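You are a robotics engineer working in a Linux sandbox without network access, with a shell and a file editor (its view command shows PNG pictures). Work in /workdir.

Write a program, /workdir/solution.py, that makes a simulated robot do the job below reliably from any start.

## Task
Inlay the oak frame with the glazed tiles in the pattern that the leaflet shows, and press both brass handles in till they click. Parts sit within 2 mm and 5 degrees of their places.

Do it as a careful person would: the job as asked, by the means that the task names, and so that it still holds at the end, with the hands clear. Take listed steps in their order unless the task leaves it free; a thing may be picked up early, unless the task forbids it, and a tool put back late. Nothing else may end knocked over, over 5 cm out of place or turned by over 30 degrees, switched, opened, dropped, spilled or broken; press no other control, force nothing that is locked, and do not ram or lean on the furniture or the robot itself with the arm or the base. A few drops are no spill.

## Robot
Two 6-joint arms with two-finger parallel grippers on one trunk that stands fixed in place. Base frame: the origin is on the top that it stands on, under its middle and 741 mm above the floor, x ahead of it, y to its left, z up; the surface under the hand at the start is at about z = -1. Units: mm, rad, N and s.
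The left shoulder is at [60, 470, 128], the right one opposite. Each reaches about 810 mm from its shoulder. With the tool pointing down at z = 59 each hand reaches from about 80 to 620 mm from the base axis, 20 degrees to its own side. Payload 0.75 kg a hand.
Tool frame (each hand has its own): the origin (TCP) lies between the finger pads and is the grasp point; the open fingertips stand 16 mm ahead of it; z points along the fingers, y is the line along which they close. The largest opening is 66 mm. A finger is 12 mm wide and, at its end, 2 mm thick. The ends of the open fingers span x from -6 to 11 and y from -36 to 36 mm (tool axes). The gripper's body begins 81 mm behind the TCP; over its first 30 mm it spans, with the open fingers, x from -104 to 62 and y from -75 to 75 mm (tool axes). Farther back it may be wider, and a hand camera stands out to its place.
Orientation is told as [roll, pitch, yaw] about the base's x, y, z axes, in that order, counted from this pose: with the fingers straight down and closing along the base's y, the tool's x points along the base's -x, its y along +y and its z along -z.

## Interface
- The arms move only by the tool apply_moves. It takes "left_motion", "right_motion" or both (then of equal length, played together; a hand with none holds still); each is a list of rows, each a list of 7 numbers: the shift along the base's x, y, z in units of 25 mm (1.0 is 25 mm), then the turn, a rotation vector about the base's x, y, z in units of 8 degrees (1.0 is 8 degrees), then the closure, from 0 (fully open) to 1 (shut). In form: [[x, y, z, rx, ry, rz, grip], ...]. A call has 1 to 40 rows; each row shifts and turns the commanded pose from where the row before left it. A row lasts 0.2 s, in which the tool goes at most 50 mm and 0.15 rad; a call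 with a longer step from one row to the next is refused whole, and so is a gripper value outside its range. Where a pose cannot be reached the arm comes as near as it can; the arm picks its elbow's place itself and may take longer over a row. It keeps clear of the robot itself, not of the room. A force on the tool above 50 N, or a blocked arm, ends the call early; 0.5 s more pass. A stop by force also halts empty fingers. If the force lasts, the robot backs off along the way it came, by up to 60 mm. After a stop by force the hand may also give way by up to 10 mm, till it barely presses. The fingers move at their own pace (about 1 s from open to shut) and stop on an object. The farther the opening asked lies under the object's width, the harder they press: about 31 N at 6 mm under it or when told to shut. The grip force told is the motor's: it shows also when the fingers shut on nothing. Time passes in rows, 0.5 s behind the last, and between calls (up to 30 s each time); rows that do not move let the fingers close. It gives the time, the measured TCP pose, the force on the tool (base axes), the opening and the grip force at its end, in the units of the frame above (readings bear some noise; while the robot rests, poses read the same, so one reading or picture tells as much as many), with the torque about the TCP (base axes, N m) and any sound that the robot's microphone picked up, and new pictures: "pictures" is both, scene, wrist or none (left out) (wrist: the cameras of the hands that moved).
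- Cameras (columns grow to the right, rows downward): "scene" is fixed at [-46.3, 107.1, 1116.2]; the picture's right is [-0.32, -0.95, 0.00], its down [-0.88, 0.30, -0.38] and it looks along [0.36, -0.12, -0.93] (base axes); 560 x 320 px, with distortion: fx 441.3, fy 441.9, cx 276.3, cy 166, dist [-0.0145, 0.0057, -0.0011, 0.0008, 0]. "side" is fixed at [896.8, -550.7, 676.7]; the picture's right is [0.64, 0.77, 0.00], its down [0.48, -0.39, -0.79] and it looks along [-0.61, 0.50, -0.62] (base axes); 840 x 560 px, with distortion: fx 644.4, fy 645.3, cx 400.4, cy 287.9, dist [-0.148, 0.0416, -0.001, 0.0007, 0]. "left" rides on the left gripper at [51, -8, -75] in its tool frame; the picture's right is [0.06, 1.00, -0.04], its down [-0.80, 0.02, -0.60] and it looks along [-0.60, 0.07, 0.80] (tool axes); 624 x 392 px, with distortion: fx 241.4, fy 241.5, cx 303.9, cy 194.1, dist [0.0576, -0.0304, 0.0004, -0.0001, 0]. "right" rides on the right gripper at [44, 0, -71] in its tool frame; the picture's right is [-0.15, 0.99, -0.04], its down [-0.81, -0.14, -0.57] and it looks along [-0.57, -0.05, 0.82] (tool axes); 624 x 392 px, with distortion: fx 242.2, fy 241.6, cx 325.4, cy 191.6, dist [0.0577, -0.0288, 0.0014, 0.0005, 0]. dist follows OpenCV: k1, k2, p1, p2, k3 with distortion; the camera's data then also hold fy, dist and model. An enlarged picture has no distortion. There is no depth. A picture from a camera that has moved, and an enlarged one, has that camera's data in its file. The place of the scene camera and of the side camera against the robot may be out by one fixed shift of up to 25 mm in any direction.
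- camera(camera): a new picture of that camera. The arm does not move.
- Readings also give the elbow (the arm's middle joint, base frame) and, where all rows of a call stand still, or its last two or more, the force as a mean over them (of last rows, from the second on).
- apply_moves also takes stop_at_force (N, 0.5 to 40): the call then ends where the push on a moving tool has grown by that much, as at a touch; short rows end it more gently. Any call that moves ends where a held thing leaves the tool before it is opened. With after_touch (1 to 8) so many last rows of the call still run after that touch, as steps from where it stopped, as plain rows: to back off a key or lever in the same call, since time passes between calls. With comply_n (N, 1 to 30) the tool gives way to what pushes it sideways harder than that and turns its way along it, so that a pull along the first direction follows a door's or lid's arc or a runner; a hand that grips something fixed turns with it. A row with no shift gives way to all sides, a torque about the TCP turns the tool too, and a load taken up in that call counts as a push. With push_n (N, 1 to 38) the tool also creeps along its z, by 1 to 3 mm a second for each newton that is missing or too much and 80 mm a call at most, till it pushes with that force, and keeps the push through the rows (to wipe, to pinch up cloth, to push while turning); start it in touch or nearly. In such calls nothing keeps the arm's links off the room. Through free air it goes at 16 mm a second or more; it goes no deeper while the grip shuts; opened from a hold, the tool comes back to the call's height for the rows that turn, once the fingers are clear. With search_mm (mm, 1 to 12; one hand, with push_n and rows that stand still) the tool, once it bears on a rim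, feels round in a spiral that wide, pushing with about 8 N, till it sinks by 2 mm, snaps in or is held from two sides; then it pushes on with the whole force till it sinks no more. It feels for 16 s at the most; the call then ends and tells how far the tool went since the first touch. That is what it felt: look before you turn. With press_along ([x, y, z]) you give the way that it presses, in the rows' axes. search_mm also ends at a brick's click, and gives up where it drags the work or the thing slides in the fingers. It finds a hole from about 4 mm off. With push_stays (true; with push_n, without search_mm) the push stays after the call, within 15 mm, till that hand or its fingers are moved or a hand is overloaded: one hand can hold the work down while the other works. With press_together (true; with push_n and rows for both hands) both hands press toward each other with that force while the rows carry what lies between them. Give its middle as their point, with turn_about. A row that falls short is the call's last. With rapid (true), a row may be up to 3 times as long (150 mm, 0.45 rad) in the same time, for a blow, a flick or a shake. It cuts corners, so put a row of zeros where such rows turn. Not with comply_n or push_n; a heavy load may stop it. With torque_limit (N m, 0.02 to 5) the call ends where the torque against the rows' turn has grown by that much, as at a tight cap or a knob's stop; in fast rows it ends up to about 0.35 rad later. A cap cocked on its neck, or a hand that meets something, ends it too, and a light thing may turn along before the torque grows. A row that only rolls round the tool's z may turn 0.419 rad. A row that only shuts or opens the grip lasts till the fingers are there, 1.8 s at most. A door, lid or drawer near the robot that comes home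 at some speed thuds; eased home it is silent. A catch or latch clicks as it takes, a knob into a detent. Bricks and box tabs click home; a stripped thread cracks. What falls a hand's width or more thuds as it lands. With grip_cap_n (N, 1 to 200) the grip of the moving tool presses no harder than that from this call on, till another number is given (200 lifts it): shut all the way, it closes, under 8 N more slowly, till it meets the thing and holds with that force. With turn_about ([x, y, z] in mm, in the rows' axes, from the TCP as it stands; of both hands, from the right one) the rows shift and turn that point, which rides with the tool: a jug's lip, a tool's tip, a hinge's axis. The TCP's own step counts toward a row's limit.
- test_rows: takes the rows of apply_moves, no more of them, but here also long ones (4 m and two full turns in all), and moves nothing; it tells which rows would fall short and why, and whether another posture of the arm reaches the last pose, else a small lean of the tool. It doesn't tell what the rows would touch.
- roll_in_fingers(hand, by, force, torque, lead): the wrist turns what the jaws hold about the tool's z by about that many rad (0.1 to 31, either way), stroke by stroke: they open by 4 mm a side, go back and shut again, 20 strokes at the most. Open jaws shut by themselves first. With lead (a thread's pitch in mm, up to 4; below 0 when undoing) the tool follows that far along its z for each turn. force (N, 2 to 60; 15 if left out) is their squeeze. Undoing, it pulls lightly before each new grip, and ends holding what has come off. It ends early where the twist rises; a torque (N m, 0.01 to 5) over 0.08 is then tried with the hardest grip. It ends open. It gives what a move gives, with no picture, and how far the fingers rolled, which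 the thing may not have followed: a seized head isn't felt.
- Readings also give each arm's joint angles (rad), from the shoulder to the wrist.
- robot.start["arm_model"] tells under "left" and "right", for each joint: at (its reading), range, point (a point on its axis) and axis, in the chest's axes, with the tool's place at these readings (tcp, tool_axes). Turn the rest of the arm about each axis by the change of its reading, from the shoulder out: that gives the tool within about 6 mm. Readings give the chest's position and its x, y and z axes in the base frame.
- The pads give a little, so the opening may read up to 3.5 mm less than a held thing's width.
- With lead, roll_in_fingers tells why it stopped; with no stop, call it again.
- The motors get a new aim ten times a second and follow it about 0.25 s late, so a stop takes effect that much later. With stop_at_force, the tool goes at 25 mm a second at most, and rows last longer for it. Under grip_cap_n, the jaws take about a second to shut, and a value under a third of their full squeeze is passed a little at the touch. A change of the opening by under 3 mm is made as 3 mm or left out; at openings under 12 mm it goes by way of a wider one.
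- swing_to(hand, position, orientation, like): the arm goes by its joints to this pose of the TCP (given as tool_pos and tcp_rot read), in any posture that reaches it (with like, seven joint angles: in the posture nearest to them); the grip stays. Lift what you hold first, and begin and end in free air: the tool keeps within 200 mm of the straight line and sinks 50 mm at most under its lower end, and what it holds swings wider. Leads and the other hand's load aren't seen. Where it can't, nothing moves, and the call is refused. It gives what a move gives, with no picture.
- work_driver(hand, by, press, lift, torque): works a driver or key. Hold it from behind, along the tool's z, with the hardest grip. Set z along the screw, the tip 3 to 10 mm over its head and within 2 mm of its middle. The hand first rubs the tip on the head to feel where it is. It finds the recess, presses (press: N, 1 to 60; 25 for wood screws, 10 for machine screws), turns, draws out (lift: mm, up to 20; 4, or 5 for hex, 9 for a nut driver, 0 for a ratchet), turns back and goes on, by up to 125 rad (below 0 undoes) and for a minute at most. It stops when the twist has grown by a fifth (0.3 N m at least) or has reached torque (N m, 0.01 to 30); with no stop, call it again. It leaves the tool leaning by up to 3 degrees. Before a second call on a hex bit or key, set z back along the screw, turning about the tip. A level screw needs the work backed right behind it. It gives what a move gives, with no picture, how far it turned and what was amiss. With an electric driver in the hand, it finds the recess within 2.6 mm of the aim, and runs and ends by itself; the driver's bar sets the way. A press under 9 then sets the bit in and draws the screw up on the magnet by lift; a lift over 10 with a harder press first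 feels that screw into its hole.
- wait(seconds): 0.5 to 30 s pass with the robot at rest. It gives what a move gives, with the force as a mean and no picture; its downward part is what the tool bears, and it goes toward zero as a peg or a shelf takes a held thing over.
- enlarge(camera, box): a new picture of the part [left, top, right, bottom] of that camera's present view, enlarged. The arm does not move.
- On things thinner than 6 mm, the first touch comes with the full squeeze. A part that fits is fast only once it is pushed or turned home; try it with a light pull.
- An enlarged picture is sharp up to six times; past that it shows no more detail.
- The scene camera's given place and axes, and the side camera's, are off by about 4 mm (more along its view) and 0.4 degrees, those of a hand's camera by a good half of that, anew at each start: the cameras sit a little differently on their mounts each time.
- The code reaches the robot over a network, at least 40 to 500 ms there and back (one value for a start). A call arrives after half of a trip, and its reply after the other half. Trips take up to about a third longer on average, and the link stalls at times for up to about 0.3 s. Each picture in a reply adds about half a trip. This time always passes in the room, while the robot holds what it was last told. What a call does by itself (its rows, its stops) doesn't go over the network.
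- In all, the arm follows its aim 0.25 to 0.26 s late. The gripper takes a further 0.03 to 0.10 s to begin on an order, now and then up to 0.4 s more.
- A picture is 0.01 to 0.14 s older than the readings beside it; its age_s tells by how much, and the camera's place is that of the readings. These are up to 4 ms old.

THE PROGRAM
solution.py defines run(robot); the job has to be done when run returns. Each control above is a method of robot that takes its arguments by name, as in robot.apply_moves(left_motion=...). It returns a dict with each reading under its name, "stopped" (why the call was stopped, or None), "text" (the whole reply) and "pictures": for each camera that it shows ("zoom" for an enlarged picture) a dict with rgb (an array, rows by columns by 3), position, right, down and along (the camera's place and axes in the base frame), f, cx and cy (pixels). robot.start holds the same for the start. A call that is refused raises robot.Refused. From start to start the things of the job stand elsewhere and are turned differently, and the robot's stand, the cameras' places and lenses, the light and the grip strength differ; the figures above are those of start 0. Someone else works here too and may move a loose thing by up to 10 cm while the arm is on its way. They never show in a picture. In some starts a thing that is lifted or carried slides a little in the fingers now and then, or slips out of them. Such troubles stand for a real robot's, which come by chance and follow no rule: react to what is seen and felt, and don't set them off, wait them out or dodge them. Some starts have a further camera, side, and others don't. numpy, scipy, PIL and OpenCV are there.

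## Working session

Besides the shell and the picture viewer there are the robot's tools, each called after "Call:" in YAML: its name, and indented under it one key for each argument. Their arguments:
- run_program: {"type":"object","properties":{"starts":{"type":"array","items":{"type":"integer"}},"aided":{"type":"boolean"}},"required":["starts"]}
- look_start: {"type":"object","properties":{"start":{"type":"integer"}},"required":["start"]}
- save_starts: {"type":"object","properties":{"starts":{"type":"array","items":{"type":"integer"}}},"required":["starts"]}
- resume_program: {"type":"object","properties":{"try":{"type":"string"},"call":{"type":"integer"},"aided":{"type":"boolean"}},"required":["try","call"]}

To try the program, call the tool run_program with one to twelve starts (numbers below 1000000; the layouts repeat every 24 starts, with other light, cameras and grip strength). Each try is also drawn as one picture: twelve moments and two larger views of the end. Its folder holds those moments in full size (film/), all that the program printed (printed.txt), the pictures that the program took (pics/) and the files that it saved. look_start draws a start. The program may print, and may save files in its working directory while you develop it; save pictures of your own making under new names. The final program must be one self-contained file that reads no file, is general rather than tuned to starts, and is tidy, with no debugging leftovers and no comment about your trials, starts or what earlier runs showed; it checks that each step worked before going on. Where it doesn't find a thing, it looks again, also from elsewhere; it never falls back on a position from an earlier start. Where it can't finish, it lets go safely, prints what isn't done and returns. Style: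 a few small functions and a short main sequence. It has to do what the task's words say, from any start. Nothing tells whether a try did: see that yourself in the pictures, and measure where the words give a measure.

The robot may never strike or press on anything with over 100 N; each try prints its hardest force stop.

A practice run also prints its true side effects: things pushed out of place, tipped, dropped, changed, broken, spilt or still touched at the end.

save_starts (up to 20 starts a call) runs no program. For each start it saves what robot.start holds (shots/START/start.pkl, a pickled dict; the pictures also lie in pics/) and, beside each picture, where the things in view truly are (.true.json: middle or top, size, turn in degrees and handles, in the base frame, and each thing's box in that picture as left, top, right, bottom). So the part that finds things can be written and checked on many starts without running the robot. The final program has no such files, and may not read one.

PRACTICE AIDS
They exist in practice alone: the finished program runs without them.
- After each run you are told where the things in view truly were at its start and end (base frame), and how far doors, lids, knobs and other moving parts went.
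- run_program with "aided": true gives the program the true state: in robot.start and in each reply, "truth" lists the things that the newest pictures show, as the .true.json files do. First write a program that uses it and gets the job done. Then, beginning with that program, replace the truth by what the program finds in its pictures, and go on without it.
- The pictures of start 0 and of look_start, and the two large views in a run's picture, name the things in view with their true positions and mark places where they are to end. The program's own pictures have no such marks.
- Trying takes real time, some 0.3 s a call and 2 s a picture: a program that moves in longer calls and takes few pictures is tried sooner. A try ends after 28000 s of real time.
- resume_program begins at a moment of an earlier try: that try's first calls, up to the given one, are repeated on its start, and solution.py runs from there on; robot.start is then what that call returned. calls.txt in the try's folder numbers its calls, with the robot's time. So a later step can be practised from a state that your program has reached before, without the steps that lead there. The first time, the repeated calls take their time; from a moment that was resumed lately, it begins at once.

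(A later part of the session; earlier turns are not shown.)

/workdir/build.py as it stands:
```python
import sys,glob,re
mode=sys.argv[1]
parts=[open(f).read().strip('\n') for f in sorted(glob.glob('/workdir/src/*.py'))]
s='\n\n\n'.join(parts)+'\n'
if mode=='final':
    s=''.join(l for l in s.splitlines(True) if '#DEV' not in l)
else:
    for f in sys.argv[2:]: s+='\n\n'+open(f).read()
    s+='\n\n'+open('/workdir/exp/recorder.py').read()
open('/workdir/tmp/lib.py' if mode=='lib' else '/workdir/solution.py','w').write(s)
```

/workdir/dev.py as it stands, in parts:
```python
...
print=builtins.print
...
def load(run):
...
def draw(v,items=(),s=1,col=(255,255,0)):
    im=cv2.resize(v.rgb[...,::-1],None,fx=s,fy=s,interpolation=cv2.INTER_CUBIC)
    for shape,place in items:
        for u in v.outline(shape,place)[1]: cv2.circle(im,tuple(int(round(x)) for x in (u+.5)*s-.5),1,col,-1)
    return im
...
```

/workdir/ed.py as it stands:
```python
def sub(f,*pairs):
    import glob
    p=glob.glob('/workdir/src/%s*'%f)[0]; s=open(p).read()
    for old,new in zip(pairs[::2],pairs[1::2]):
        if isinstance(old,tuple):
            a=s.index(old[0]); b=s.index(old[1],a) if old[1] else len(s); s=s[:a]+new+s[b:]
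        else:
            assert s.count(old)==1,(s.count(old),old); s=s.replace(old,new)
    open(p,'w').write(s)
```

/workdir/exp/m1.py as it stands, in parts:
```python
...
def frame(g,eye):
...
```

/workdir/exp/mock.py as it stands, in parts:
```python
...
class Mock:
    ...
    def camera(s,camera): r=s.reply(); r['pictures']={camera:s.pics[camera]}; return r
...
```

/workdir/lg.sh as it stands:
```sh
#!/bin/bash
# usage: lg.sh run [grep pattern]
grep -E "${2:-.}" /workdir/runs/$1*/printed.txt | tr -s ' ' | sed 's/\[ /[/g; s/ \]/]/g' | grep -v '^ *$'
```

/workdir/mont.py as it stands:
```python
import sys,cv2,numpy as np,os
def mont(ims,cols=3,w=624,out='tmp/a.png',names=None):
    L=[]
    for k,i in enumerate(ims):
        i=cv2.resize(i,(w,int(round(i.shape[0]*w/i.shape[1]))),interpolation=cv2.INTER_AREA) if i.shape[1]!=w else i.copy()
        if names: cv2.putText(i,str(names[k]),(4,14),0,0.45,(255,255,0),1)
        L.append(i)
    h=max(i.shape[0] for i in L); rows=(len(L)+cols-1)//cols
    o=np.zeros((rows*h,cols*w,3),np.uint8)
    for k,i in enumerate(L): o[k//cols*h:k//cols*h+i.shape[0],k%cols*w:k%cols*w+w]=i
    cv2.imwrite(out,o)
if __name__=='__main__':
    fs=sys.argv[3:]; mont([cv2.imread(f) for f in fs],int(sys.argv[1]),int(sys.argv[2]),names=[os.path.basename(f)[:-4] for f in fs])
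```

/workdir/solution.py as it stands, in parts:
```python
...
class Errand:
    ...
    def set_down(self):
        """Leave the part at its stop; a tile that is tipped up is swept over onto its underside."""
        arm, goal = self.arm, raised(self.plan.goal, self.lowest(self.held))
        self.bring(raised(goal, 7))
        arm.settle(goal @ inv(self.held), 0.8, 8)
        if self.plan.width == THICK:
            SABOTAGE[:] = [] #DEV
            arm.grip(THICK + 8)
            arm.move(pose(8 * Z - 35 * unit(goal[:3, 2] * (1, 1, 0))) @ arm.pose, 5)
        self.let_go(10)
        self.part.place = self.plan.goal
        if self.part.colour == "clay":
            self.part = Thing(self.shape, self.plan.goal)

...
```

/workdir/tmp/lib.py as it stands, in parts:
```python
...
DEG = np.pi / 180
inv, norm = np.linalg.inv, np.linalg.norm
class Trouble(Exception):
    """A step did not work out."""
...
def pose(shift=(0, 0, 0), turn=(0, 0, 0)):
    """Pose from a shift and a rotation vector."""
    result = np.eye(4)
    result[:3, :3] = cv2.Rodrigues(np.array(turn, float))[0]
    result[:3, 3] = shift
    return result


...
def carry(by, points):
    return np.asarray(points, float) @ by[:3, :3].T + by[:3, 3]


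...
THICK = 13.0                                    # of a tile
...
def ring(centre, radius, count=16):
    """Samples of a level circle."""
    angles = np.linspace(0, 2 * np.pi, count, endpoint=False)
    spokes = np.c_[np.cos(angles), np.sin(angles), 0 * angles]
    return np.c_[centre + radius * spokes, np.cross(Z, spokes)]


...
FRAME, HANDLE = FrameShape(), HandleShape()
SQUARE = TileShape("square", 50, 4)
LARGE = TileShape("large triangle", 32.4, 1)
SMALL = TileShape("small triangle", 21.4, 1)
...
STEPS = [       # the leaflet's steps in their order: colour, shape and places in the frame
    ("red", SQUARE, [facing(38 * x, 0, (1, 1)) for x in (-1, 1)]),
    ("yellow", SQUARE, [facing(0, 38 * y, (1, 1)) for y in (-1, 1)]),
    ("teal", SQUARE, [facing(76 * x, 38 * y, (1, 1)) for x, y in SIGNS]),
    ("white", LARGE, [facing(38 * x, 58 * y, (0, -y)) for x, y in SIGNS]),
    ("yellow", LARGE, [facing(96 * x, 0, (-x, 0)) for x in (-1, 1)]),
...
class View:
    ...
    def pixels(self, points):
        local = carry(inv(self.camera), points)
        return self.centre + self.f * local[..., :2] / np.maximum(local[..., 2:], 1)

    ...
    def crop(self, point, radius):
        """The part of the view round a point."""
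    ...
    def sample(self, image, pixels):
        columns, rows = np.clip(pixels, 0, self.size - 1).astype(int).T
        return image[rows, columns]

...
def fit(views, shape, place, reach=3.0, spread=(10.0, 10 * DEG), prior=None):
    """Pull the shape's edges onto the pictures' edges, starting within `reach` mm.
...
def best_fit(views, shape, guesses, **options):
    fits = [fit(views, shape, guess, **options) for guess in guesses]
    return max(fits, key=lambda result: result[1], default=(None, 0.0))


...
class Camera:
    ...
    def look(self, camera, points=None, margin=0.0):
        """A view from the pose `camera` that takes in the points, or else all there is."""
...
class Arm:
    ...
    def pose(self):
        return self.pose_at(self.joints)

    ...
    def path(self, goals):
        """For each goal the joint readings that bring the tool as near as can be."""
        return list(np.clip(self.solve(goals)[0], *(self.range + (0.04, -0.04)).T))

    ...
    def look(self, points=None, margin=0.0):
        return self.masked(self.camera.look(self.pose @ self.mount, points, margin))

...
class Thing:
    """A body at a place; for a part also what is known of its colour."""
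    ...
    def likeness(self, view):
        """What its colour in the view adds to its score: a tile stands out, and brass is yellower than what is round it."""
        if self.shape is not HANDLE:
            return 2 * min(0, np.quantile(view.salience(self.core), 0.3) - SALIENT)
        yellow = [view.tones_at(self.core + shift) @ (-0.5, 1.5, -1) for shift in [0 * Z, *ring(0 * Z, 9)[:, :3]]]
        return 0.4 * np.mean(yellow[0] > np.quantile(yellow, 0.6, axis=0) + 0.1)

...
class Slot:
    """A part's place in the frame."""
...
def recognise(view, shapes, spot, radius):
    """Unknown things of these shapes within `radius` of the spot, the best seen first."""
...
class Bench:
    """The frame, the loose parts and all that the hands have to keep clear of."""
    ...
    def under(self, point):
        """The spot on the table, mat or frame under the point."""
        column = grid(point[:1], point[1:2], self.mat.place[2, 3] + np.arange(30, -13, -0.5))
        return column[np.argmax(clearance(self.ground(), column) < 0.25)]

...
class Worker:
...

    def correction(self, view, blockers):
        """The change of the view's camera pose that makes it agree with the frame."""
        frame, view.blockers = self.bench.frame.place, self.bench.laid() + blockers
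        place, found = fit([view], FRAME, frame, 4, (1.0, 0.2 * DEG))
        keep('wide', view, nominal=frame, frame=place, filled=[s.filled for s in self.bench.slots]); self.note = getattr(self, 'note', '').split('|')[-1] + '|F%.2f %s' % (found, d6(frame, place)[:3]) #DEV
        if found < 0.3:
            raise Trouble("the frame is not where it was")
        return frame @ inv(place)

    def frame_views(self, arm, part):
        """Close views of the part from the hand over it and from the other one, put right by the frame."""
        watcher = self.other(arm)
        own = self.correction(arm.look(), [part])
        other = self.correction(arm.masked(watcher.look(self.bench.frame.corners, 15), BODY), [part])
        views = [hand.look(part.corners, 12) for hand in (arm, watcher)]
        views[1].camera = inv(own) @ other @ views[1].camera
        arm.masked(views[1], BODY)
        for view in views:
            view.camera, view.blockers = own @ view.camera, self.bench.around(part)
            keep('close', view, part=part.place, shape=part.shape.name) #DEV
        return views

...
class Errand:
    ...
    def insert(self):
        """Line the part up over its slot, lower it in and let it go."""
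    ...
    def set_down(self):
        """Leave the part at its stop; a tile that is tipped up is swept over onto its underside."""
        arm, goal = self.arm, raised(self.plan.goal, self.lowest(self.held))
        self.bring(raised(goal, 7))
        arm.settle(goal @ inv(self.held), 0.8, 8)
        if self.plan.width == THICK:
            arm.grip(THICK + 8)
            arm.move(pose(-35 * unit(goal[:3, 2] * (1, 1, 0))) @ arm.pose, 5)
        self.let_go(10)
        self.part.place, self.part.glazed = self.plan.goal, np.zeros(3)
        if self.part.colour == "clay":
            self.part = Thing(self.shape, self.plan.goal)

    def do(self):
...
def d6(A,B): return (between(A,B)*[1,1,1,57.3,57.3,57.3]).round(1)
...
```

View /workdir/tmp/a.png

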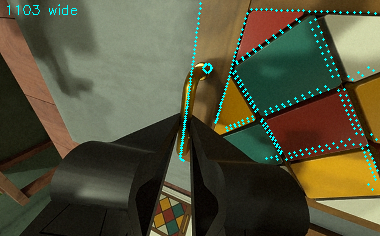

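```bash
cd /workdir && cat > exp/t_corr.py <<'E'
import sys; sys.path.insert(0,"/workdir")
from dev import *
for run in sys.argv[1:]:
    st,rec,K,view=load(run); slots=[Slot(c,s,p) for c,s,ps in STEPS for p in ps]; n=0; big=[]
    for k in K:
        if k['tag']!='wide': continue
        v=view(k); fr=k['nominal']; v.blockers=[Thing(s.shape,fr@s.place) for s,f in zip(slots,k['filled']) if f]
        a,fa=fit([v],FRAME,fr,4,(1.0,.2*DEG)); n+=1; big.append(norm((a-fr)[:3,3]))
        if fa<.72:
            b,fb=fit([v],FRAME,fr,9,(2.0,.2*DEG))
            c,fc=best_fit([v],FRAME,[pose(s)@fr for s in carry(v.camera,ring(0*Z,3,6)[:,:3])-v.camera[:3,3]],reach=4,spread=(1,.2*DEG),prior=fr)
            print(run,k['call'],'%.2f'%fa,(a-fr)[:3,3].round(1),'| %.2f'%fb,(b-fr)[:3,3].round(1),'| %.2f'%fc,(c-fr)[:3,3].round(1))
    print(run,n,np.quantile(big,[.5,.9,1]).round(1))
E
OMP_NUM_THREADS=1 timeout 550 python3 -u exp/t_corr.py 022_start110 022_start116 022_start113 2>&1 | cut -c1-150 | tail -50
```

```text
022_start110 241 0.72 [0.1 0.2 0.3] | 0.72 [0.1 0.2 0.3] | 0.72 [0.1 0.2 0.3]
022_start110 353 0.68 [ 0.2 -0.   0.1] | 0.69 [ 0.2 -0.   0.1] | 0.69 [ 0.2 -0.   0.1]
022_start110 535 0.65 [-0.2 -0.3 -0.1] | 0.64 [-0.  -0.5 -0.3] | 0.66 [-0.2 -0.3 -0. ]
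022_start110 536 0.28 [-2.6 -0.4 -0.6] | 0.91 [-4.9 -2.2 -3.8] | 0.91 [-4.9 -2.2 -3.8]
022_start110 588 0.69 [-0.3 -0.6 -0.1] | 0.68 [-0.3 -0.7 -0.1] | 0.70 [-0.4 -0.5  0.1]
022_start110 613 0.64 [-0.5 -0.5  0.1] | 0.65 [-0.5 -0.5  0. ] | 0.65 [-0.5 -0.5  0. ]
022_start110 1218 0.68 [-0.2 -0.4 -0.2] | 0.68 [-0.2 -0.4 -0.3] | 0.68 [-0.2 -0.4 -0.2]
022_start110 1271 0.71 [ 0.5 -0.6  0.3] | 0.71 [ 0.6 -0.6  0.4] | 0.71 [ 0.5 -0.6  0.3]
022_start110 1552 0.47 [-0.1 -0.4  0.4] | 0.28 [-1.2 -0.5  1.7] | 0.50 [-0.  -0.4  0.4]
022_start110 1559 0.41 [ 0.3 -0.4 -0. ] | 0.39 [ 0.3 -0.4  0. ] | 0.41 [ 0.3 -0.4 -0. ]
022_start110 1616 0.34 [-0.5 -0.1  0.2] | 0.32 [-2.1 -0.1  0.3] | 0.43 [ 1.1 -0.1 -0.1]
022_start110 1628 0.42 [ 0.5 -0.2  0.4] | 0.41 [ 0.5 -0.2  0.6] | 0.41 [ 0.5 -0.2  0.4]
022_start110 1676 0.43 [-0.4 -0.5  0.4] | 0.29 [-2.1 -0.5  0.3] | 0.49 [ 1.  -0.6  0. ]
022_start110 1682 0.44 [-0.1 -0.4  0.3] | 0.46 [-1.6 -0.5  1. ] | 0.44 [-0.1 -0.4  0.3]
022_start110 1687 0.41 [ 0.3 -0.2  0.3] | 0.34 [-1.2 -0.2  0.4] | 0.44 [ 0.4 -0.2  0.3]
022_start110 1693 0.55 [-0.4 -0.3  1. ] | 0.68 [-0.9 -0.4  1.9] | 0.62 [ 1.2 -0.3 -0.1]
022_start110 1811 0.70 [-0.9 -0.1 -0.5] | 0.81 [-1.3 -0.4 -0.5] | 0.70 [-0.9 -0.1 -0.5]
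022_start110 1817 0.70 [-0.8  0.4 -0.9] | 0.74 [-0.9  0.5 -1. ] | 0.74 [-0.8  0.4 -0.9]
022_start110 172 [1.3 2.8 3.4]
022_start116 612 0.55 [-2.1  0.4 -2.3] | 0.88 [-2.  3. -2.] | 0.89 [-2.  3. -2.]
022_start116 619 0.57 [-2.1  0.4 -2.3] | 0.88 [-2.  3. -2.] | 0.88 [-2.  3. -2.]
022_start116 628 0.57 [-2.2  0.4 -2.3] | 0.87 [-2.1  3.  -2. ] | 0.87 [-2.1  3.  -2. ]
022_start116 651 0.66 [ 0.5 -0.1  0.3] | 0.67 [ 0.5 -0.1  0.3] | 0.66 [ 0.5 -0.1  0.3]
022_start116 665 0.61 [ 0.3  0.1 -0.2] | 0.59 [ 0.3  0.1 -0.2] | 0.61 [ 0.3  0.1 -0.1]
022_start116 929 0.71 [-0.2  0.3 -1.1] | 0.73 [-0.2  0.3 -1.5] | 0.73 [-0.2  0.3 -1.1]
022_start116 1033 0.63 [-0.8 -0.5  0.6] | 0.63 [-0.8 -0.5  0.6] | 0.63 [-0.8 -0.4  0.6]
022_start116 1039 0.63 [-0.9 -0.3  0.4] | 0.63 [-1.  -0.3  0.4] | 0.63 [-0.9 -0.3  0.4]
022_start116 1047 0.54 [-0.9 -0.2  0.5] | 0.55 [-1.  -0.2  0.5] | 0.54 [-0.9 -0.2  0.5]
022_start116 1052 0.64 [-0.6 -0.1  0.5] | 0.59 [-0.5  0.9  0.6] | 0.64 [-0.6 -0.1  0.5]
022_start116 1058 0.57 [-0.5  0.5 -0.1] | 0.57 [-0.6  0.7 -0.1] | 0.57 [-0.5  0.5 -0.1]
022_start116 1103 0.49 [-0.   0.4 -0.2] | 0.49 [-0.1  0.3 -0.3] | 0.52 [-0.1  0.3 -0.3]
022_start116 1179 0.59 [ 0.  -0.  -0.4] | 0.49 [ 0.1  0.9 -1.4] | 0.62 [-0.1 -0.1 -0.3]
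022_start116 1185 0.71 [-0.  -0.1 -0.2] | 0.82 [-1.2 -0.5  0.2] | 0.72 [ 0.  -0.1 -0.2]
022_start116 1226 0.71 [-1.7  0.1 -0.3] | 0.72 [-1.7  0.1 -0.3] | 0.72 [-1.7  0.1 -0.3]
022_start116 165 [1.4 2.8 4.3]
022_start113 226 0.69 [-0.2  0.3 -0. ] | 0.70 [-0.2  0.3 -0. ] | 0.70 [-0.2  0.3 -0. ]
022_start113 233 0.72 [-0.3 -0.1 -0.1] | 0.72 [-0.3 -0.1 -0.1] | 0.72 [-0.3 -0.1 -0.1]
022_start113 568 0.69 [-0.2  0.1 -0.2] | 0.70 [-0.2  0.1 -0.2] | 0.71 [-0.2  0.1 -0.2]
022_start113 792 0.64 [-0.1  0.6 -0.2] | 0.63 [-0.1  0.7 -0.2] | 0.66 [-0.1  0.6 -0.2]
022_start113 908 0.70 [-0.4 -0.  -0.2] | 0.72 [-0.5 -0.  -0.2] | 0.71 [-0.4 -0.  -0.2]
022_start113 914 0.60 [-0.3  0.3 -0.3] | 0.60 [-0.3  0.3 -0.4] | 0.60 [-0.3  0.3 -0.3]
022_start113 921 0.62 [-0.4 -0.  -0.4] | 0.62 [-0.5 -0.  -0.5] | 0.66 [-0.4 -0.  -0.4]
022_start113 962 0.71 [-0.1  0.5 -0.1] | 0.71 [-0.1  0.5 -0.1] | 0.71 [-0.1  0.5 -0. ]
022_start113 1089 0.71 [-0.2  0.7 -0. ] | 0.74 [-0.3  0.7 -0.1] | 0.71 [-0.2  0.7 -0. ]
022_start113 1131 0.66 [-0.6 -0.2  0.1] | 0.68 [-0.7 -0.3  0.2] | 0.67 [-0.6 -0.2  0.1]
022_start113 1351 0.66 [-0.1  0.9 -0.7] | 0.57 [ 0.   1.2 -0.8] | 0.66 [-0.1  0.9 -0.6]
022_start113 148 [0.6 2.5 4.1]
```

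```bash
cd /workdir && cat > exp/t_check.py <<'E'
import sys; sys.path.insert(0,"/workdir")
from dev import *
run,call=sys.argv[1],int(sys.argv[2])
st,rec,K,view=load(run); slots=[Slot(c,s,p) for c,s,ps in STEPS for p in ps]; ims=[]
for k in [k for k in K if k['tag']=='wide' and k['call']<=call][-2:]:
    v=view(k); fr=k['nominal']; v.blockers=[Thing(s.shape,fr@s.place) for s,f in zip(slots,k['filled']) if f]
    a,fa=fit([v],FRAME,fr,4,(1.0,.2*DEG)); b,fb=fit([v],FRAME,fr,9,(2.0,.2*DEG))
    print(run,k['call'],'%.2f'%fa,d6(fr,a),'| %.2f'%fb,d6(fr,b))
    ims.append(draw(v,[(FRAME,a)],750/v.size[0]))
mont(ims,2,750)
E
OMP_NUM_THREADS=1 python3 exp/t_check.py 022_start116 1217
```

```text
022_start116 1214 0.73 [-1.4 -1.7 -1.8  0.6  0.  -0.1] | 0.98 [-1.2  3.2 -1.5  0.3  0.1 -0.1]
022_start116 1217 1.00 [ 0.2  0.4 -0.  -0.   0.3  0.2] | 1.00 [ 0.2  0.5 -0.  -0.   0.4  0.2]
```

View /workdir/tmp/a.png

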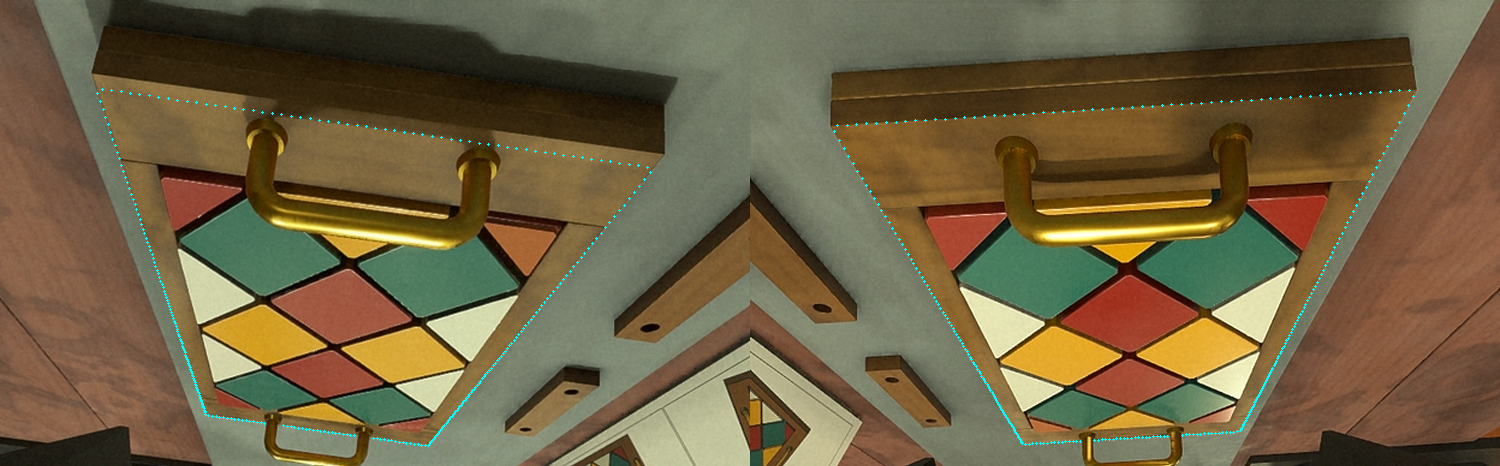

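```bash
cd /workdir && python3 - <<'E'
from ed import sub
sub('70', '''    def correction(self, view, blockers):
        """The change of the view's camera pose that makes it agree with the frame."""''','''    def correction(self, view, blockers, least=0.45):
        """The change of the view's camera pose that makes it agree with the frame, of which it must show so much."""''',
'''        place, found = fit([view], FRAME, frame, 4, (1.0, 0.2 * DEG))
''','''        place, found = fit([view], FRAME, frame, 4, (1.0, 0.2 * DEG))
        if found < 0.88:
            wide, better = fit([view], FRAME, frame, 9, (2.0, 0.2 * DEG))
            place, found = (wide, better) if better > max(0.75, found + 0.12) else (place, found)
''', '''        if found < 0.3:
            raise Trouble("the frame is not where it was")''','''        if found < least:
            raise Trouble("the frame is not where it was")''',
'own = self.correction(arm.look(), [part])','own = self.correction(arm.look(), [part], least=0.1)')
sub('80','''        if self.part.colour == "clay":
            self.part = Thing(self.shape, self.plan.goal)
''','''        if self.plan.width == THICK or self.part.on_edge:           # it now shows another face
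            self.part = Thing(self.shape, self.plan.goal)
''','self.part.place, self.part.glazed = self.plan.goal, np.zeros(3)','self.part.place = self.plan.goal')
E
grep -h -o '|F0\.[0-6][0-9]' runs/02[012]_*/printed.txt | sort | uniq -c; grep -h -o ' F0\.[0-3][0-9]' runs/02[012]_*/printed.txt | sort | uniq -c; cat exp/t_survey.py; (OMP_NUM_THREADS=1 timeout 560 python3 -u exp/t_survey.py 022_start102 022_start101 022_start103 022_start107 022_start108 > tmp/s1.txt 2>&1 & OMP_NUM_THREADS=1 timeout 560 python3 -u exp/t_survey.py 022_start110 022_start111 022_start112 022_start113 022_start116 > tmp/s2.txt 2>&1; wait); cut -c1-220 tmp/s1.txt tmp/s2.txt
```

```text
      2 |F0.32
      1 |F0.33
      1 |F0.34
      1 |F0.35
      2 |F0.38
      1 |F0.41
      1 |F0.46
      1 |F0.51
      1 |F0.53
      1 |F0.56
      1 |F0.57
      3 |F0.58
      1 |F0.60
      2 |F0.66
      1 |F0.69
      1  F0.30
      1  F0.31
      2  F0.32
      1  F0.33
      2  F0.34
      1  F0.35
      2  F0.36
      2  F0.37
      2  F0.38
      4  F0.39
import sys; sys.path.insert(0,"/workdir")
from dev import *
import dev
from multiprocessing import Pool
def go(run):
    run,_,call=run.partition(':')
    st,rec,K,view=load(run); fr=K[0]['frame']; S=[k for k in K if k['tag']=='scan']; k=[k for k in S if k['call']>=int(call or 0)][0]; v=view(k); t=time.time()
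    n=[0]; r0=recognise
    def spy(*a): n[0]+=1; return r0(*a)
    dev.recognise=spy
    b=Bench(fr,view(S[0]))
    for s,f in zip(b.slots,k.get('filled',[])): s.filled=f
    b.renew(v); b.survey(v); dev.recognise=r0
    O=lambda L:[f"{(t_.colour[0]+t_.shape.name[:2]) if t_.shape is not STRIP else 'st'}{round(t_.score*100)}"+('/%d'%(np.arccos(t_.place[2,2])/DEG) if t_.place[2,2]<.99 else '') for t_ in L]; o=O([t for t in b.loose if t.score<.9 or t.shape is HANDLE])
    print(run[-3:],n[0],'%.0fs'%(time.time()-t),len(b.loose),[getattr(s,'name','strip') for s in b.missing()],' '.join(sorted(o,key=lambda s:s[1:3]+s[0])),'| DOUBT',' '.join(sorted(set(O([r for r in b.doubtful if r.score>.65])))))
    v.clear[:]=1; v.rgb=draw(v,[(t.shape,t.place) for t in b.loose],col=(255,0,255))[...,::-1]
    return topview(v,fr[2,3],(20,620),(-600,600),.8)
runs=sys.argv[1:]
if len(runs)==1: dev.VERBOSE=1
cv2.setNumThreads(1)
with Pool(2) as p: ims=p.map(go,runs)
mont(ims[:6],min(2,len(ims)),960)
if ims[6:]: mont(ims[6:12],2,960,'tmp/b.png')
  renew 0.99 [-0.1  0.   0.  -0.  -0.   0. ]
  renew 0.98 [ 0.  -0.1  0.  -0.   0.  -0. ]
101 24 50s 20 [] bha81 bha112/124 | DOUBT 
  renew 0.98 [-0.  -0.1  0.   0.   0.  -0. ]
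102 42 119s 19 ['square'] bha93/94 bha85/74 rsm78/89 | DOUBT bha67 tsq67/19 tsq70/19
  renew 0.98 [0. 0. 0. 0. 0. 0.]
107 22 41s 20 [] bha117/94 bha102/95 | DOUBT 
103 42 111s 19 ['small triangle'] bha94/84 bha124/95 | DOUBT rsm68 wla73/45
  renew 0.98 [0.1 0.  0.  0.  0.  0. ]
108 42 59s 17 ['square', 'small triangle'] bha103/118 bha119/86 | DOUBT rsm68/92 rsm73/84 tsq66 wla66/95
  renew 0.96 [ 0.  0.  0.  0.  0. -0.]
  renew 0.98 [ 0.  -0.1  0.   0.  -0.  -0. ]
110 22 45s 20 [] bha117/95 bha89 rsq89/22 | DOUBT 
  renew 0.98 [-0.   0.1  0.  -0.   0.   0. ]
111 24 56s 20 [] bha108/94 bha111/92 yla88/17 tsq82 | DOUBT 
  renew 0.95 [ 0.  0.  0. -0. -0.  0.]
112 22 40s 20 [] bha105 bha106/95 | DOUBT 
  renew 0.97 [-0.1 -0.   0.  -0.  -0.  -0. ]
113 42 117s 19 ['large triangle'] bha103/94 bha93/76 rsm89 rsq80/16 tsq90/20 | DOUBT 
116 42 100s 19 ['small triangle'] bha97/63 bha85 tsq89/15 tsq90/21 | DOUBT 
```

```bash
cd /workdir && grep -o -E '^\[[0-9]+\].*\|F0\.[0-5][0-9]' runs/02[012]_*/printed.txt | sed -E 's#runs/([^/]*)/printed.txt:\[([0-9]+)\].*\|(F.*)#\1 \2 \3#' > tmp/low.txt; cat > exp/t_corr2.py <<'E'
import sys; sys.path.insert(0,"/workdir")
from dev import *
ims=[];names=[]
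for l in open('tmp/low.txt'):
    run,call,f=l.split()
    try: st,rec,K,view=load(run)
    except Exception: print(l.strip(),'no rec'); continue
    slots=[Slot(c,s,p) for c,s,ps in STEPS for p in ps]
    k=[k for k in K if k['tag']=='wide' and k['call']<=int(call)][-1]
    if int(call)-k['call']>5: continue
    v=view(k); fr=k['nominal']; v.blockers=[Thing(s.shape,fr@s.place) for s,f in zip(slots,k['filled']) if f]
    a,fa=fit([v],FRAME,fr,4,(1.0,.2*DEG)); b,fb=fit([v],FRAME,fr,9,(2.0,.2*DEG))
    print(run,k['call'],f,'%.2f'%fa,d6(fr,a)[:3],'| %.2f'%fb,d6(fr,b)[:3])
E
OMP_NUM_THREADS=1 python3 exp/t_corr2.py
```

```text
021_start100 190 F0.35 0.32 [-1.1 -2.8 -3.7] | 0.92 [-1.4  4.1 -4.2]
021_start100 205 F0.34 0.32 [-1.2 -2.6 -3.7] | 0.91 [-1.5  4.1 -4.2]
021_start100 210 F0.33 0.32 [-1.2 -2.7 -3.5] | 0.91 [-1.5  4.  -4.2]
021_start100 219 F0.32 0.31 [-0.9 -3.1 -3.7] | 0.90 [-1.2  3.7 -4.2]
021_start116 918 F0.58 0.57 [-1.6  0.4 -2. ] | 0.89 [-1.5  2.7 -1.7]
021_start116 935 F0.58 0.57 [-1.7  0.5 -2. ] | 0.94 [-1.6  2.7 -1.8]
022_start112 276 F0.51 0.50 [-3.  1. -3.] | 0.91 [-3.1 -2.4 -2.6]
022_start112 284 F0.46 0.47 [-2.9  0.8 -3.1] | 0.92 [-3.1 -2.4 -2.7]
022_start112 294 F0.53 0.50 [-3.1  0.1 -3.1] | 0.91 [-3.2 -2.5 -2.7]
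022_start112 671 F0.38 0.38 [-3.2  0.3 -2.9] | 0.89 [-3.5 -3.2 -3. ]
022_start112 678 F0.32 0.33 [-3.1  1.1 -2.9] | 0.89 [-3.6 -3.2 -3. ]
022_start112 686 F0.38 0.37 [-3.2  0.3 -3. ] | 0.89 [-3.6 -3.2 -3. ]
022_start112 695 F0.41 0.43 [-3.3  0.1 -3.2] | 0.91 [-3.5 -3.5 -2.9]
022_start116 612 F0.56 0.55 [-2.1  0.4 -2.3] | 0.88 [-2.  3. -2.]
022_start116 619 F0.58 0.57 [-2.1  0.4 -2.3] | 0.88 [-2.  3. -2.]
022_start116 628 F0.57 0.57 [-2.2  0.4 -2.3] | 0.87 [-2.1  3.  -2. ]
```

View /workdir/tmp/a.png

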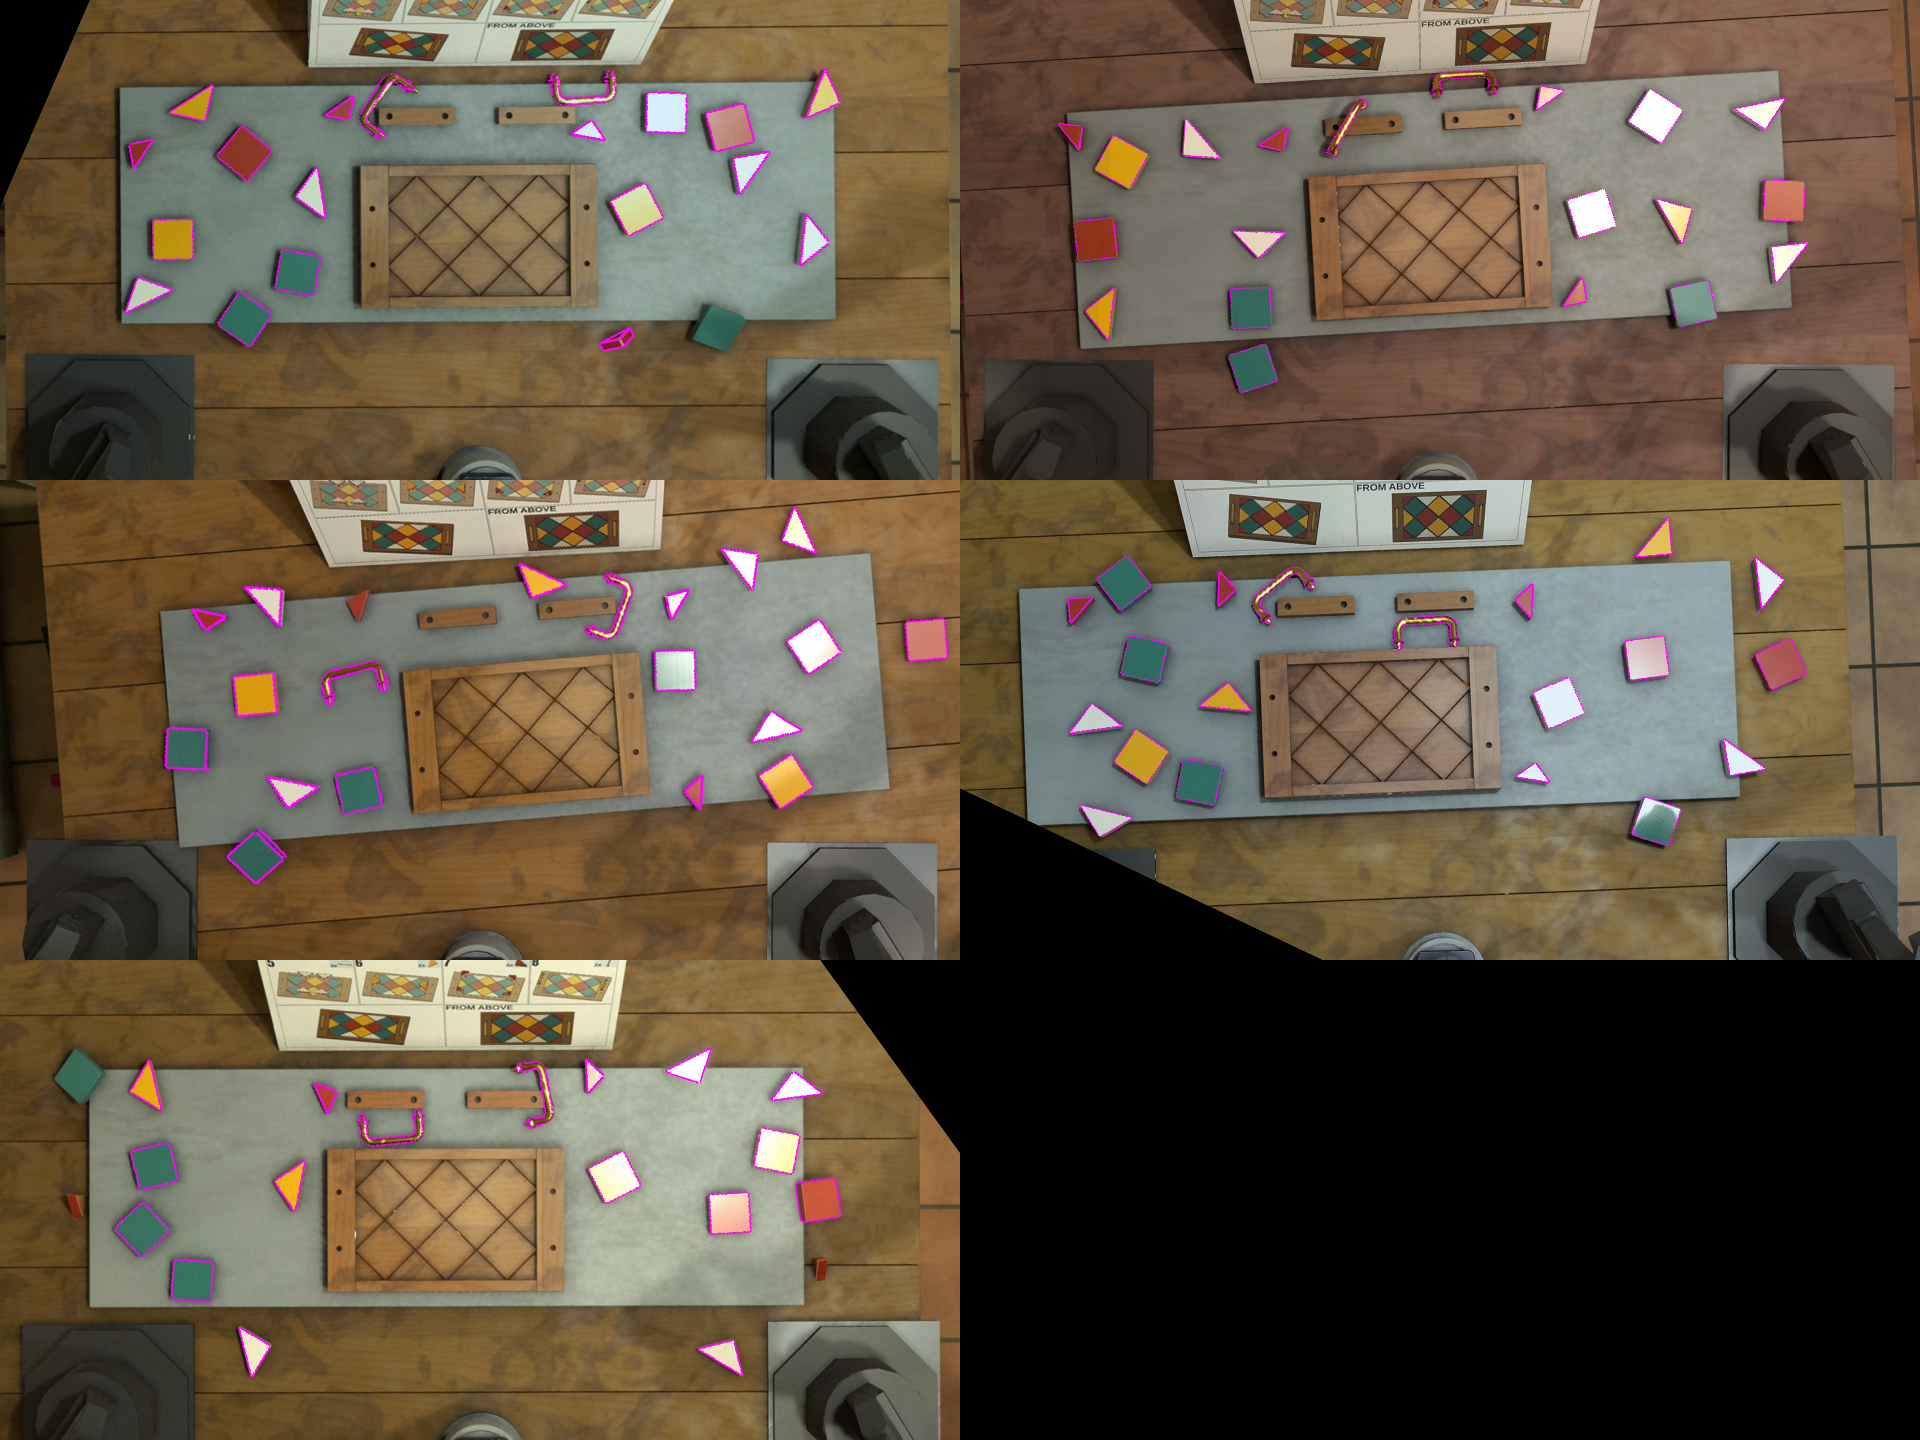

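```bash
cd /workdir && for s in 102 103 108 113 116; do echo $s $(grep -m4 missing runs/022_start$s/printed.txt | tr '\n' ' '); done; OMP_NUM_THREADS=1 python3 -u exp/t_survey.py 022_start113 022_start116 | tail -2; cat exp/t_where.py
```

```text
102 [85] missing ['square'] [92] missing ['square'] [101] missing ['square'] [110] missing ['square']
103 [85] missing [] [680] missing [] [1159] missing []
108 [85] missing ['square'] [92] missing [] [157] missing [] [456] missing []
113 [85] missing ['large triangle'] [92] missing ['large triangle'] [101] missing ['large triangle'] [110] missing ['large triangle']
116 [85] missing [] [983] missing [] [1133] missing [] [1251] missing ['square']
116 42 54s 19 ['small triangle'] bha97/63 bha85 tsq89/15 tsq90/21 | DOUBT 
113 42 55s 19 ['large triangle'] bha103/94 bha93/76 rsm89 rsq80/16 tsq90/20 | DOUBT 
import sys; sys.path.insert(0,"/workdir")
from dev import *
import dev
run,x,y,sh=sys.argv[1].split(':'); sh=[s for n,s in SH.items() if n.startswith(sh)][0]; c0=int((sys.argv+[0])[2])
st,rec,K,view=load(run); S=[k for k in K if k['tag'] in('scan','hscan')]; b=Bench(K[0]['frame'],view(S[0])); ims=[];names=[]
spot=b.under(np.array([float(x),float(y),0]))
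for k in [k for k in S if k['call']>=c0][:7]:
    v=view(k)
    if not v.sample(v.clear,v.pixels(spot[None]))[0]: continue
    T=recognise(v.crop(spot,110),[sh],spot,40); print(k['call'],[(round(float(t.score),2),round(float(t.likeness(v)),2),p6(t.place).round().astype(int).tolist()) for t in T[:2]])
    c=v.crop(spot,60); ims.append(draw(c,[(sh,t.place) for t in T[:1]],300/c.size[0])); names.append(str(k['call']))
mont(ims,len(ims),300,names=names)
```

View /workdir/tmp/a.png

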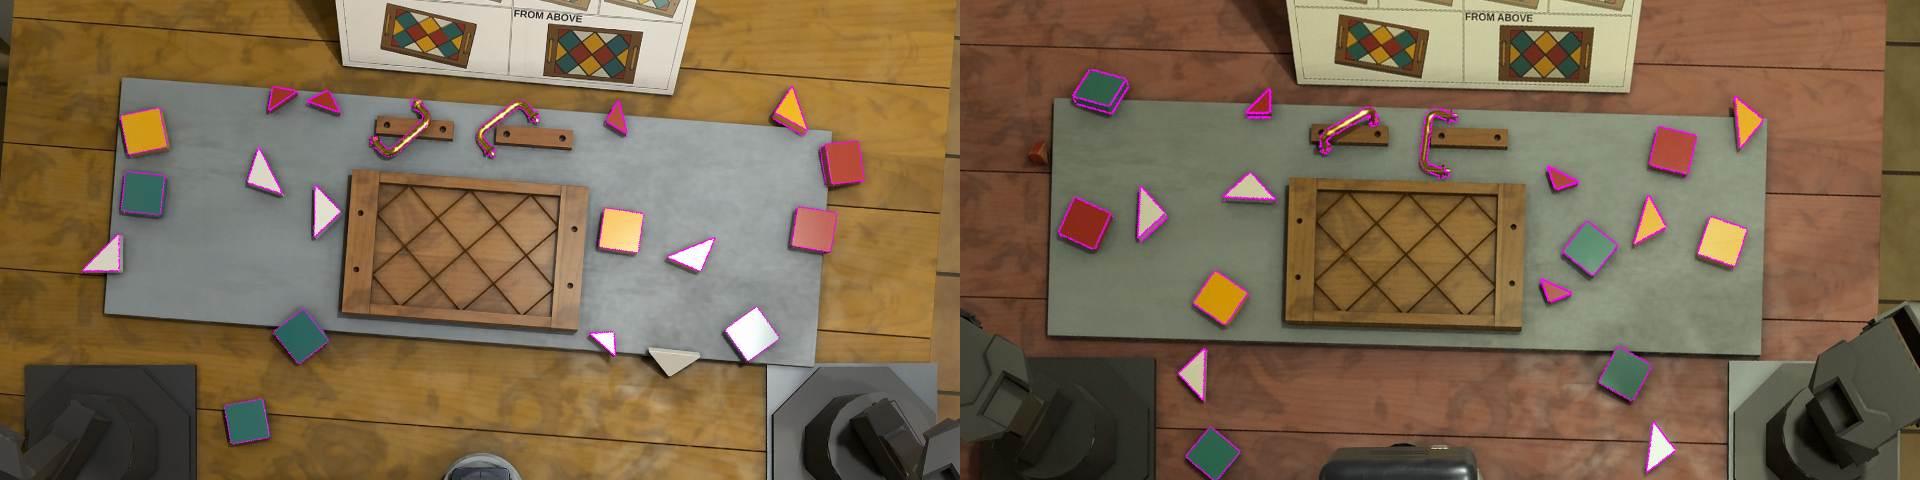

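```bash
cd /workdir && cat > exp/t_miss.py <<'E'
import sys; sys.path.insert(0,"/workdir")
from dev import *
ims=[];names=[]
for run,x,y in [('022_start113',172,-240),('022_start116',430,500),('022_start103',465,152),('022_start108',315,505),('022_start108',235,-425),('022_start108',475,500),('022_start102',210,-295),('022_start102',195,-170)]:
    st,rec,K,view=load(run); S=[k for k in K if k['tag'] in('scan','hscan') and k['call']<145]; b=Bench(K[0]['frame'],view(S[0]))
    spot=b.under(np.array([float(x),float(y),0]))
    for k in S:
        v=view(k)
        if not v.sample(v.clear,v.pixels(spot[None]))[0] or norm(v.camera[:3,3]-spot)>450 and k['tag']=='hscan': continue
        T=recognise(v.crop(spot,110),(SQUARE,LARGE,SMALL),spot,40); T=sorted({t.shape:t for t in T[::-1]}.values(),key=lambda t:-t.score)
        print(run[-3:],k['call'],[(t.shape.name[:2],round(float(t.score),2),round(float(t.likeness(v)),2),int(np.arccos(t.place[2,2])/DEG)) for t in T])
        c=v.crop(spot,55); ims.append(draw(c,[(t.shape,t.place) for t in T[:1]],220/c.size[0])); names.append(run[-3:]+' '+str(k['call']))
mont(ims,7,220,names=names)
E
OMP_NUM_THREADS=1 python3 -u exp/t_miss.py; ./lg.sh 022_start113 'NEXT white|TROUBLE' | cut -c1-150
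```

```text
113 85 [('la', 0.56, 0.0, 17)]
113 137 [('la', 0.85, 0.0, 34)]
116 85 [('sm', 0.58, 0.0, 92)]
103 85 [('sm', 0.98, 0.0, 0)]
108 85 [('la', 0.64, -0.02, 95), ('sm', 0.59, 0.0, 45)]
108 85 [('sm', 0.74, 0.0, 86), ('la', 0.58, 0.0, 85)]
108 85 [('sq', 0.64, 0.0, 0)]
108 92 [('sq', 0.86, 0.0, 16), ('la', 0.68, 0.0, 31), ('sm', 0.63, 0.0, 35)]
102 85 [('sq', 0.7, 0.0, 19), ('sm', 0.64, 0.0, 87)]
102 119 [('sm', 0.77, 0.0, 56)]
102 137 [('sq', 0.88, 0.0, 19)]
102 85 [('sm', 0.78, 0.0, 89)]
102 119 []
102 128 []
102 137 [('la', 0.9, 0.0, 91), ('sm', 0.82, 0.0, 91)]
[255] TROUBLE the left arm was stopped: stopped in row 4 (left hand): the held thing left the tool; the commanded ['pick', 'move', 'follow', 'send']
[419] TROUBLE the square was lost from sight ['insert', 'align', 'measure', 'track']
[590] NEXT white large triangle [171.3 -239.1 5.6 -34.4 0. 84.] [0.04 0.06]
[631] NEXT white large triangle [355.2 190.6 8. -0. 0. 179.1] [0.01 0.08]
[676] NEXT white large triangle [398.9 275.5 8.1 0. -0. 26.9] [0.01 0.08]
[715] NEXT white large triangle [295.9 -268.1 8.1 -0. 0. 111.9] [0. 0.01]
[720] NEXT white large triangle [293.4 462.1 7.8 -0. -0. 135.2] [0.02 0.08]
[991] TROUBLE the right arm was stopped: stopped in row 19 (right hand): the held thing left the tool; the command ['insert', 'bring', 'go', 'follow',
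[1257] TROUBLE the right arm was stopped: stopped in row 4 (right hand): the held thing left the tool; the commande ['pick', 'move', 'follow', 'send']
```

View /workdir/tmp/a.png

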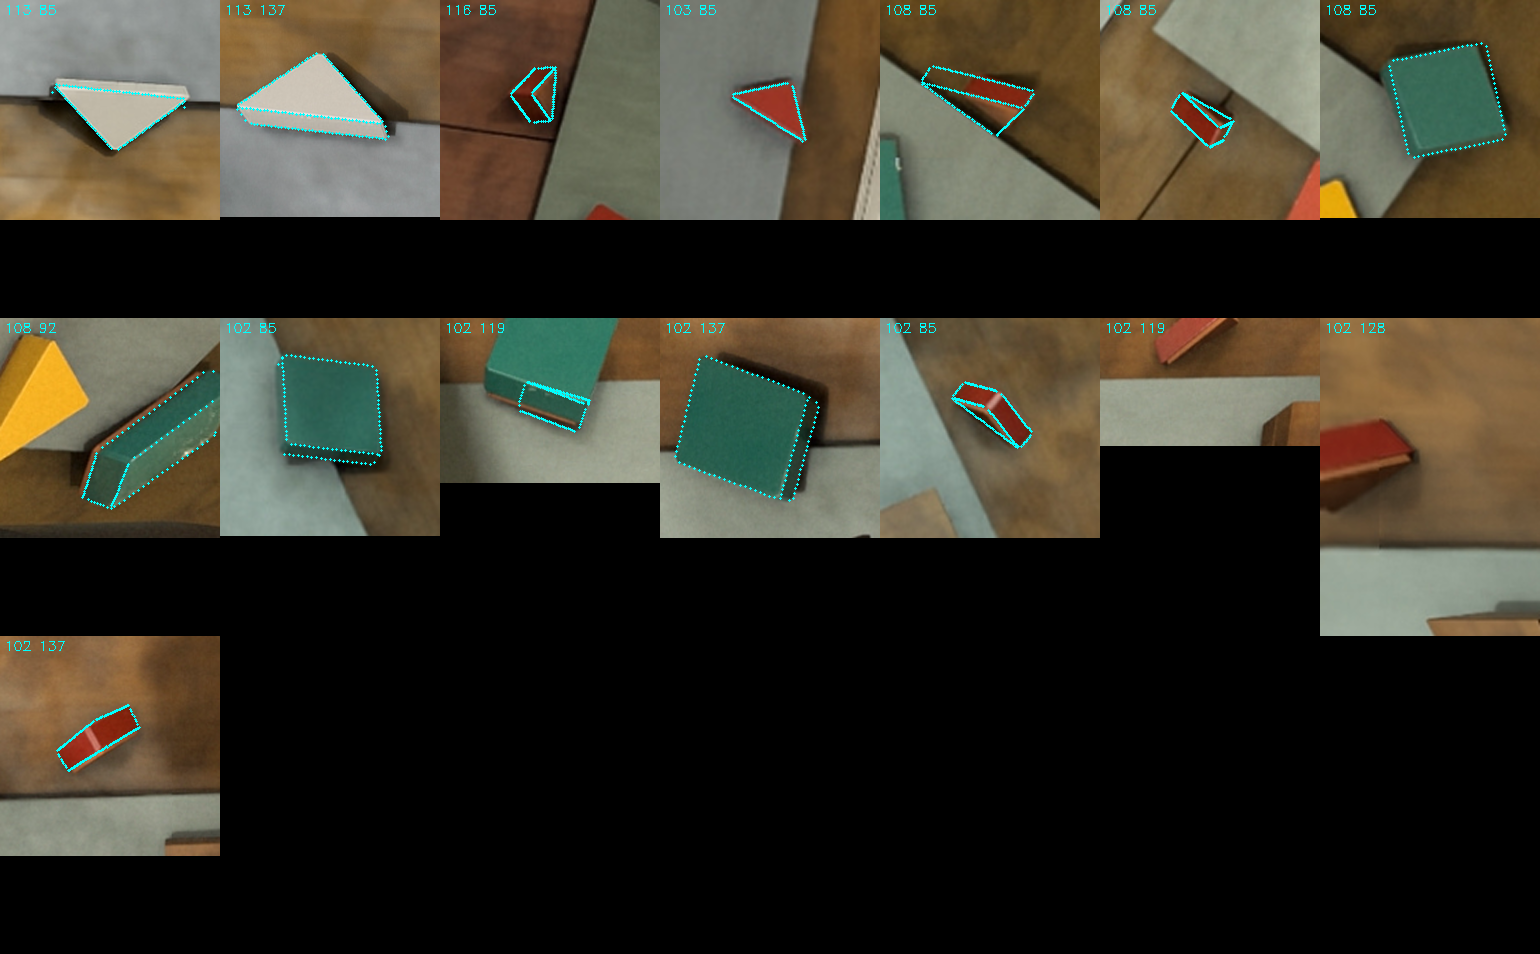

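```bash
cd /workdir && python3 - <<'E'
import re,glob,numpy as np
D={}
for f in glob.glob('runs/02[012]_*/printed.txt'):
    cur=None;buf=[]
    for l in open(f):
        if 'NEXT' in l: buf=[re.findall(r'\[([^\]]*)\]',l)[-1]]
        elif ' inspect ' in l: buf.append(re.findall(r'\[([^\]]*)\]',l)[-1])
        elif 'SEAT' in l:
            k=' '.join(l.split('SEAT')[1].split()[:2]); D.setdefault(k,[]).extend([[float(x) for x in b.split()] for b in buf]); buf=[]
for k,v in D.items():
    v=np.array([x for x in v if len(x)==2]); q=lambda a:np.quantile(a,[0,.05,.5,.95,1]).round(2)
    print(k,len(v),'red',q(v[:,0]),'yel',q(v[:,1]),'r-y/2',q(v[:,0]-v[:,1]/2))
E
```

```text
red square 118 red [0.   0.34 0.82 1.   1.03] yel [0.01 0.04 0.26 0.63 0.7 ] r-y/2 [-0.02  0.25  0.65  0.83  0.88]
yellow square 116 red [-0.04 -0.    0.29  0.38  0.41] yel [0.   0.14 1.38 1.99 2.03] r-y/2 [-0.82 -0.7  -0.38 -0.04  0.  ]
teal square 241 red [-0.8  -0.67 -0.54 -0.22  0.78] yel [-0.05  0.03  0.11  0.22  0.28] r-y/2 [-0.84 -0.73 -0.6  -0.26  0.66]
white large 265 red [-0.11 -0.07  0.03  0.12  0.15] yel [-0.03  0.02  0.14  0.28  0.3 ] r-y/2 [-0.15 -0.13 -0.04  0.02  0.04]
yellow large 127 red [0.   0.13 0.29 0.38 0.41] yel [0.21 0.65 1.46 1.96 2.16] r-y/2 [-0.89 -0.73 -0.42 -0.12 -0.03]
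red small 261 red [-0.11  0.05  0.8   1.    1.05] yel [-0.04  0.01  0.27  0.57  0.76] r-y/2 [-0.09  0.04  0.66  0.81  1.01]
brass handle 124 red [0.1  0.14 0.27 0.37 0.43] yel [0.44 0.63 0.96 1.16 1.29] r-y/2 [-0.43 -0.36 -0.2  -0.03  0.02]
```

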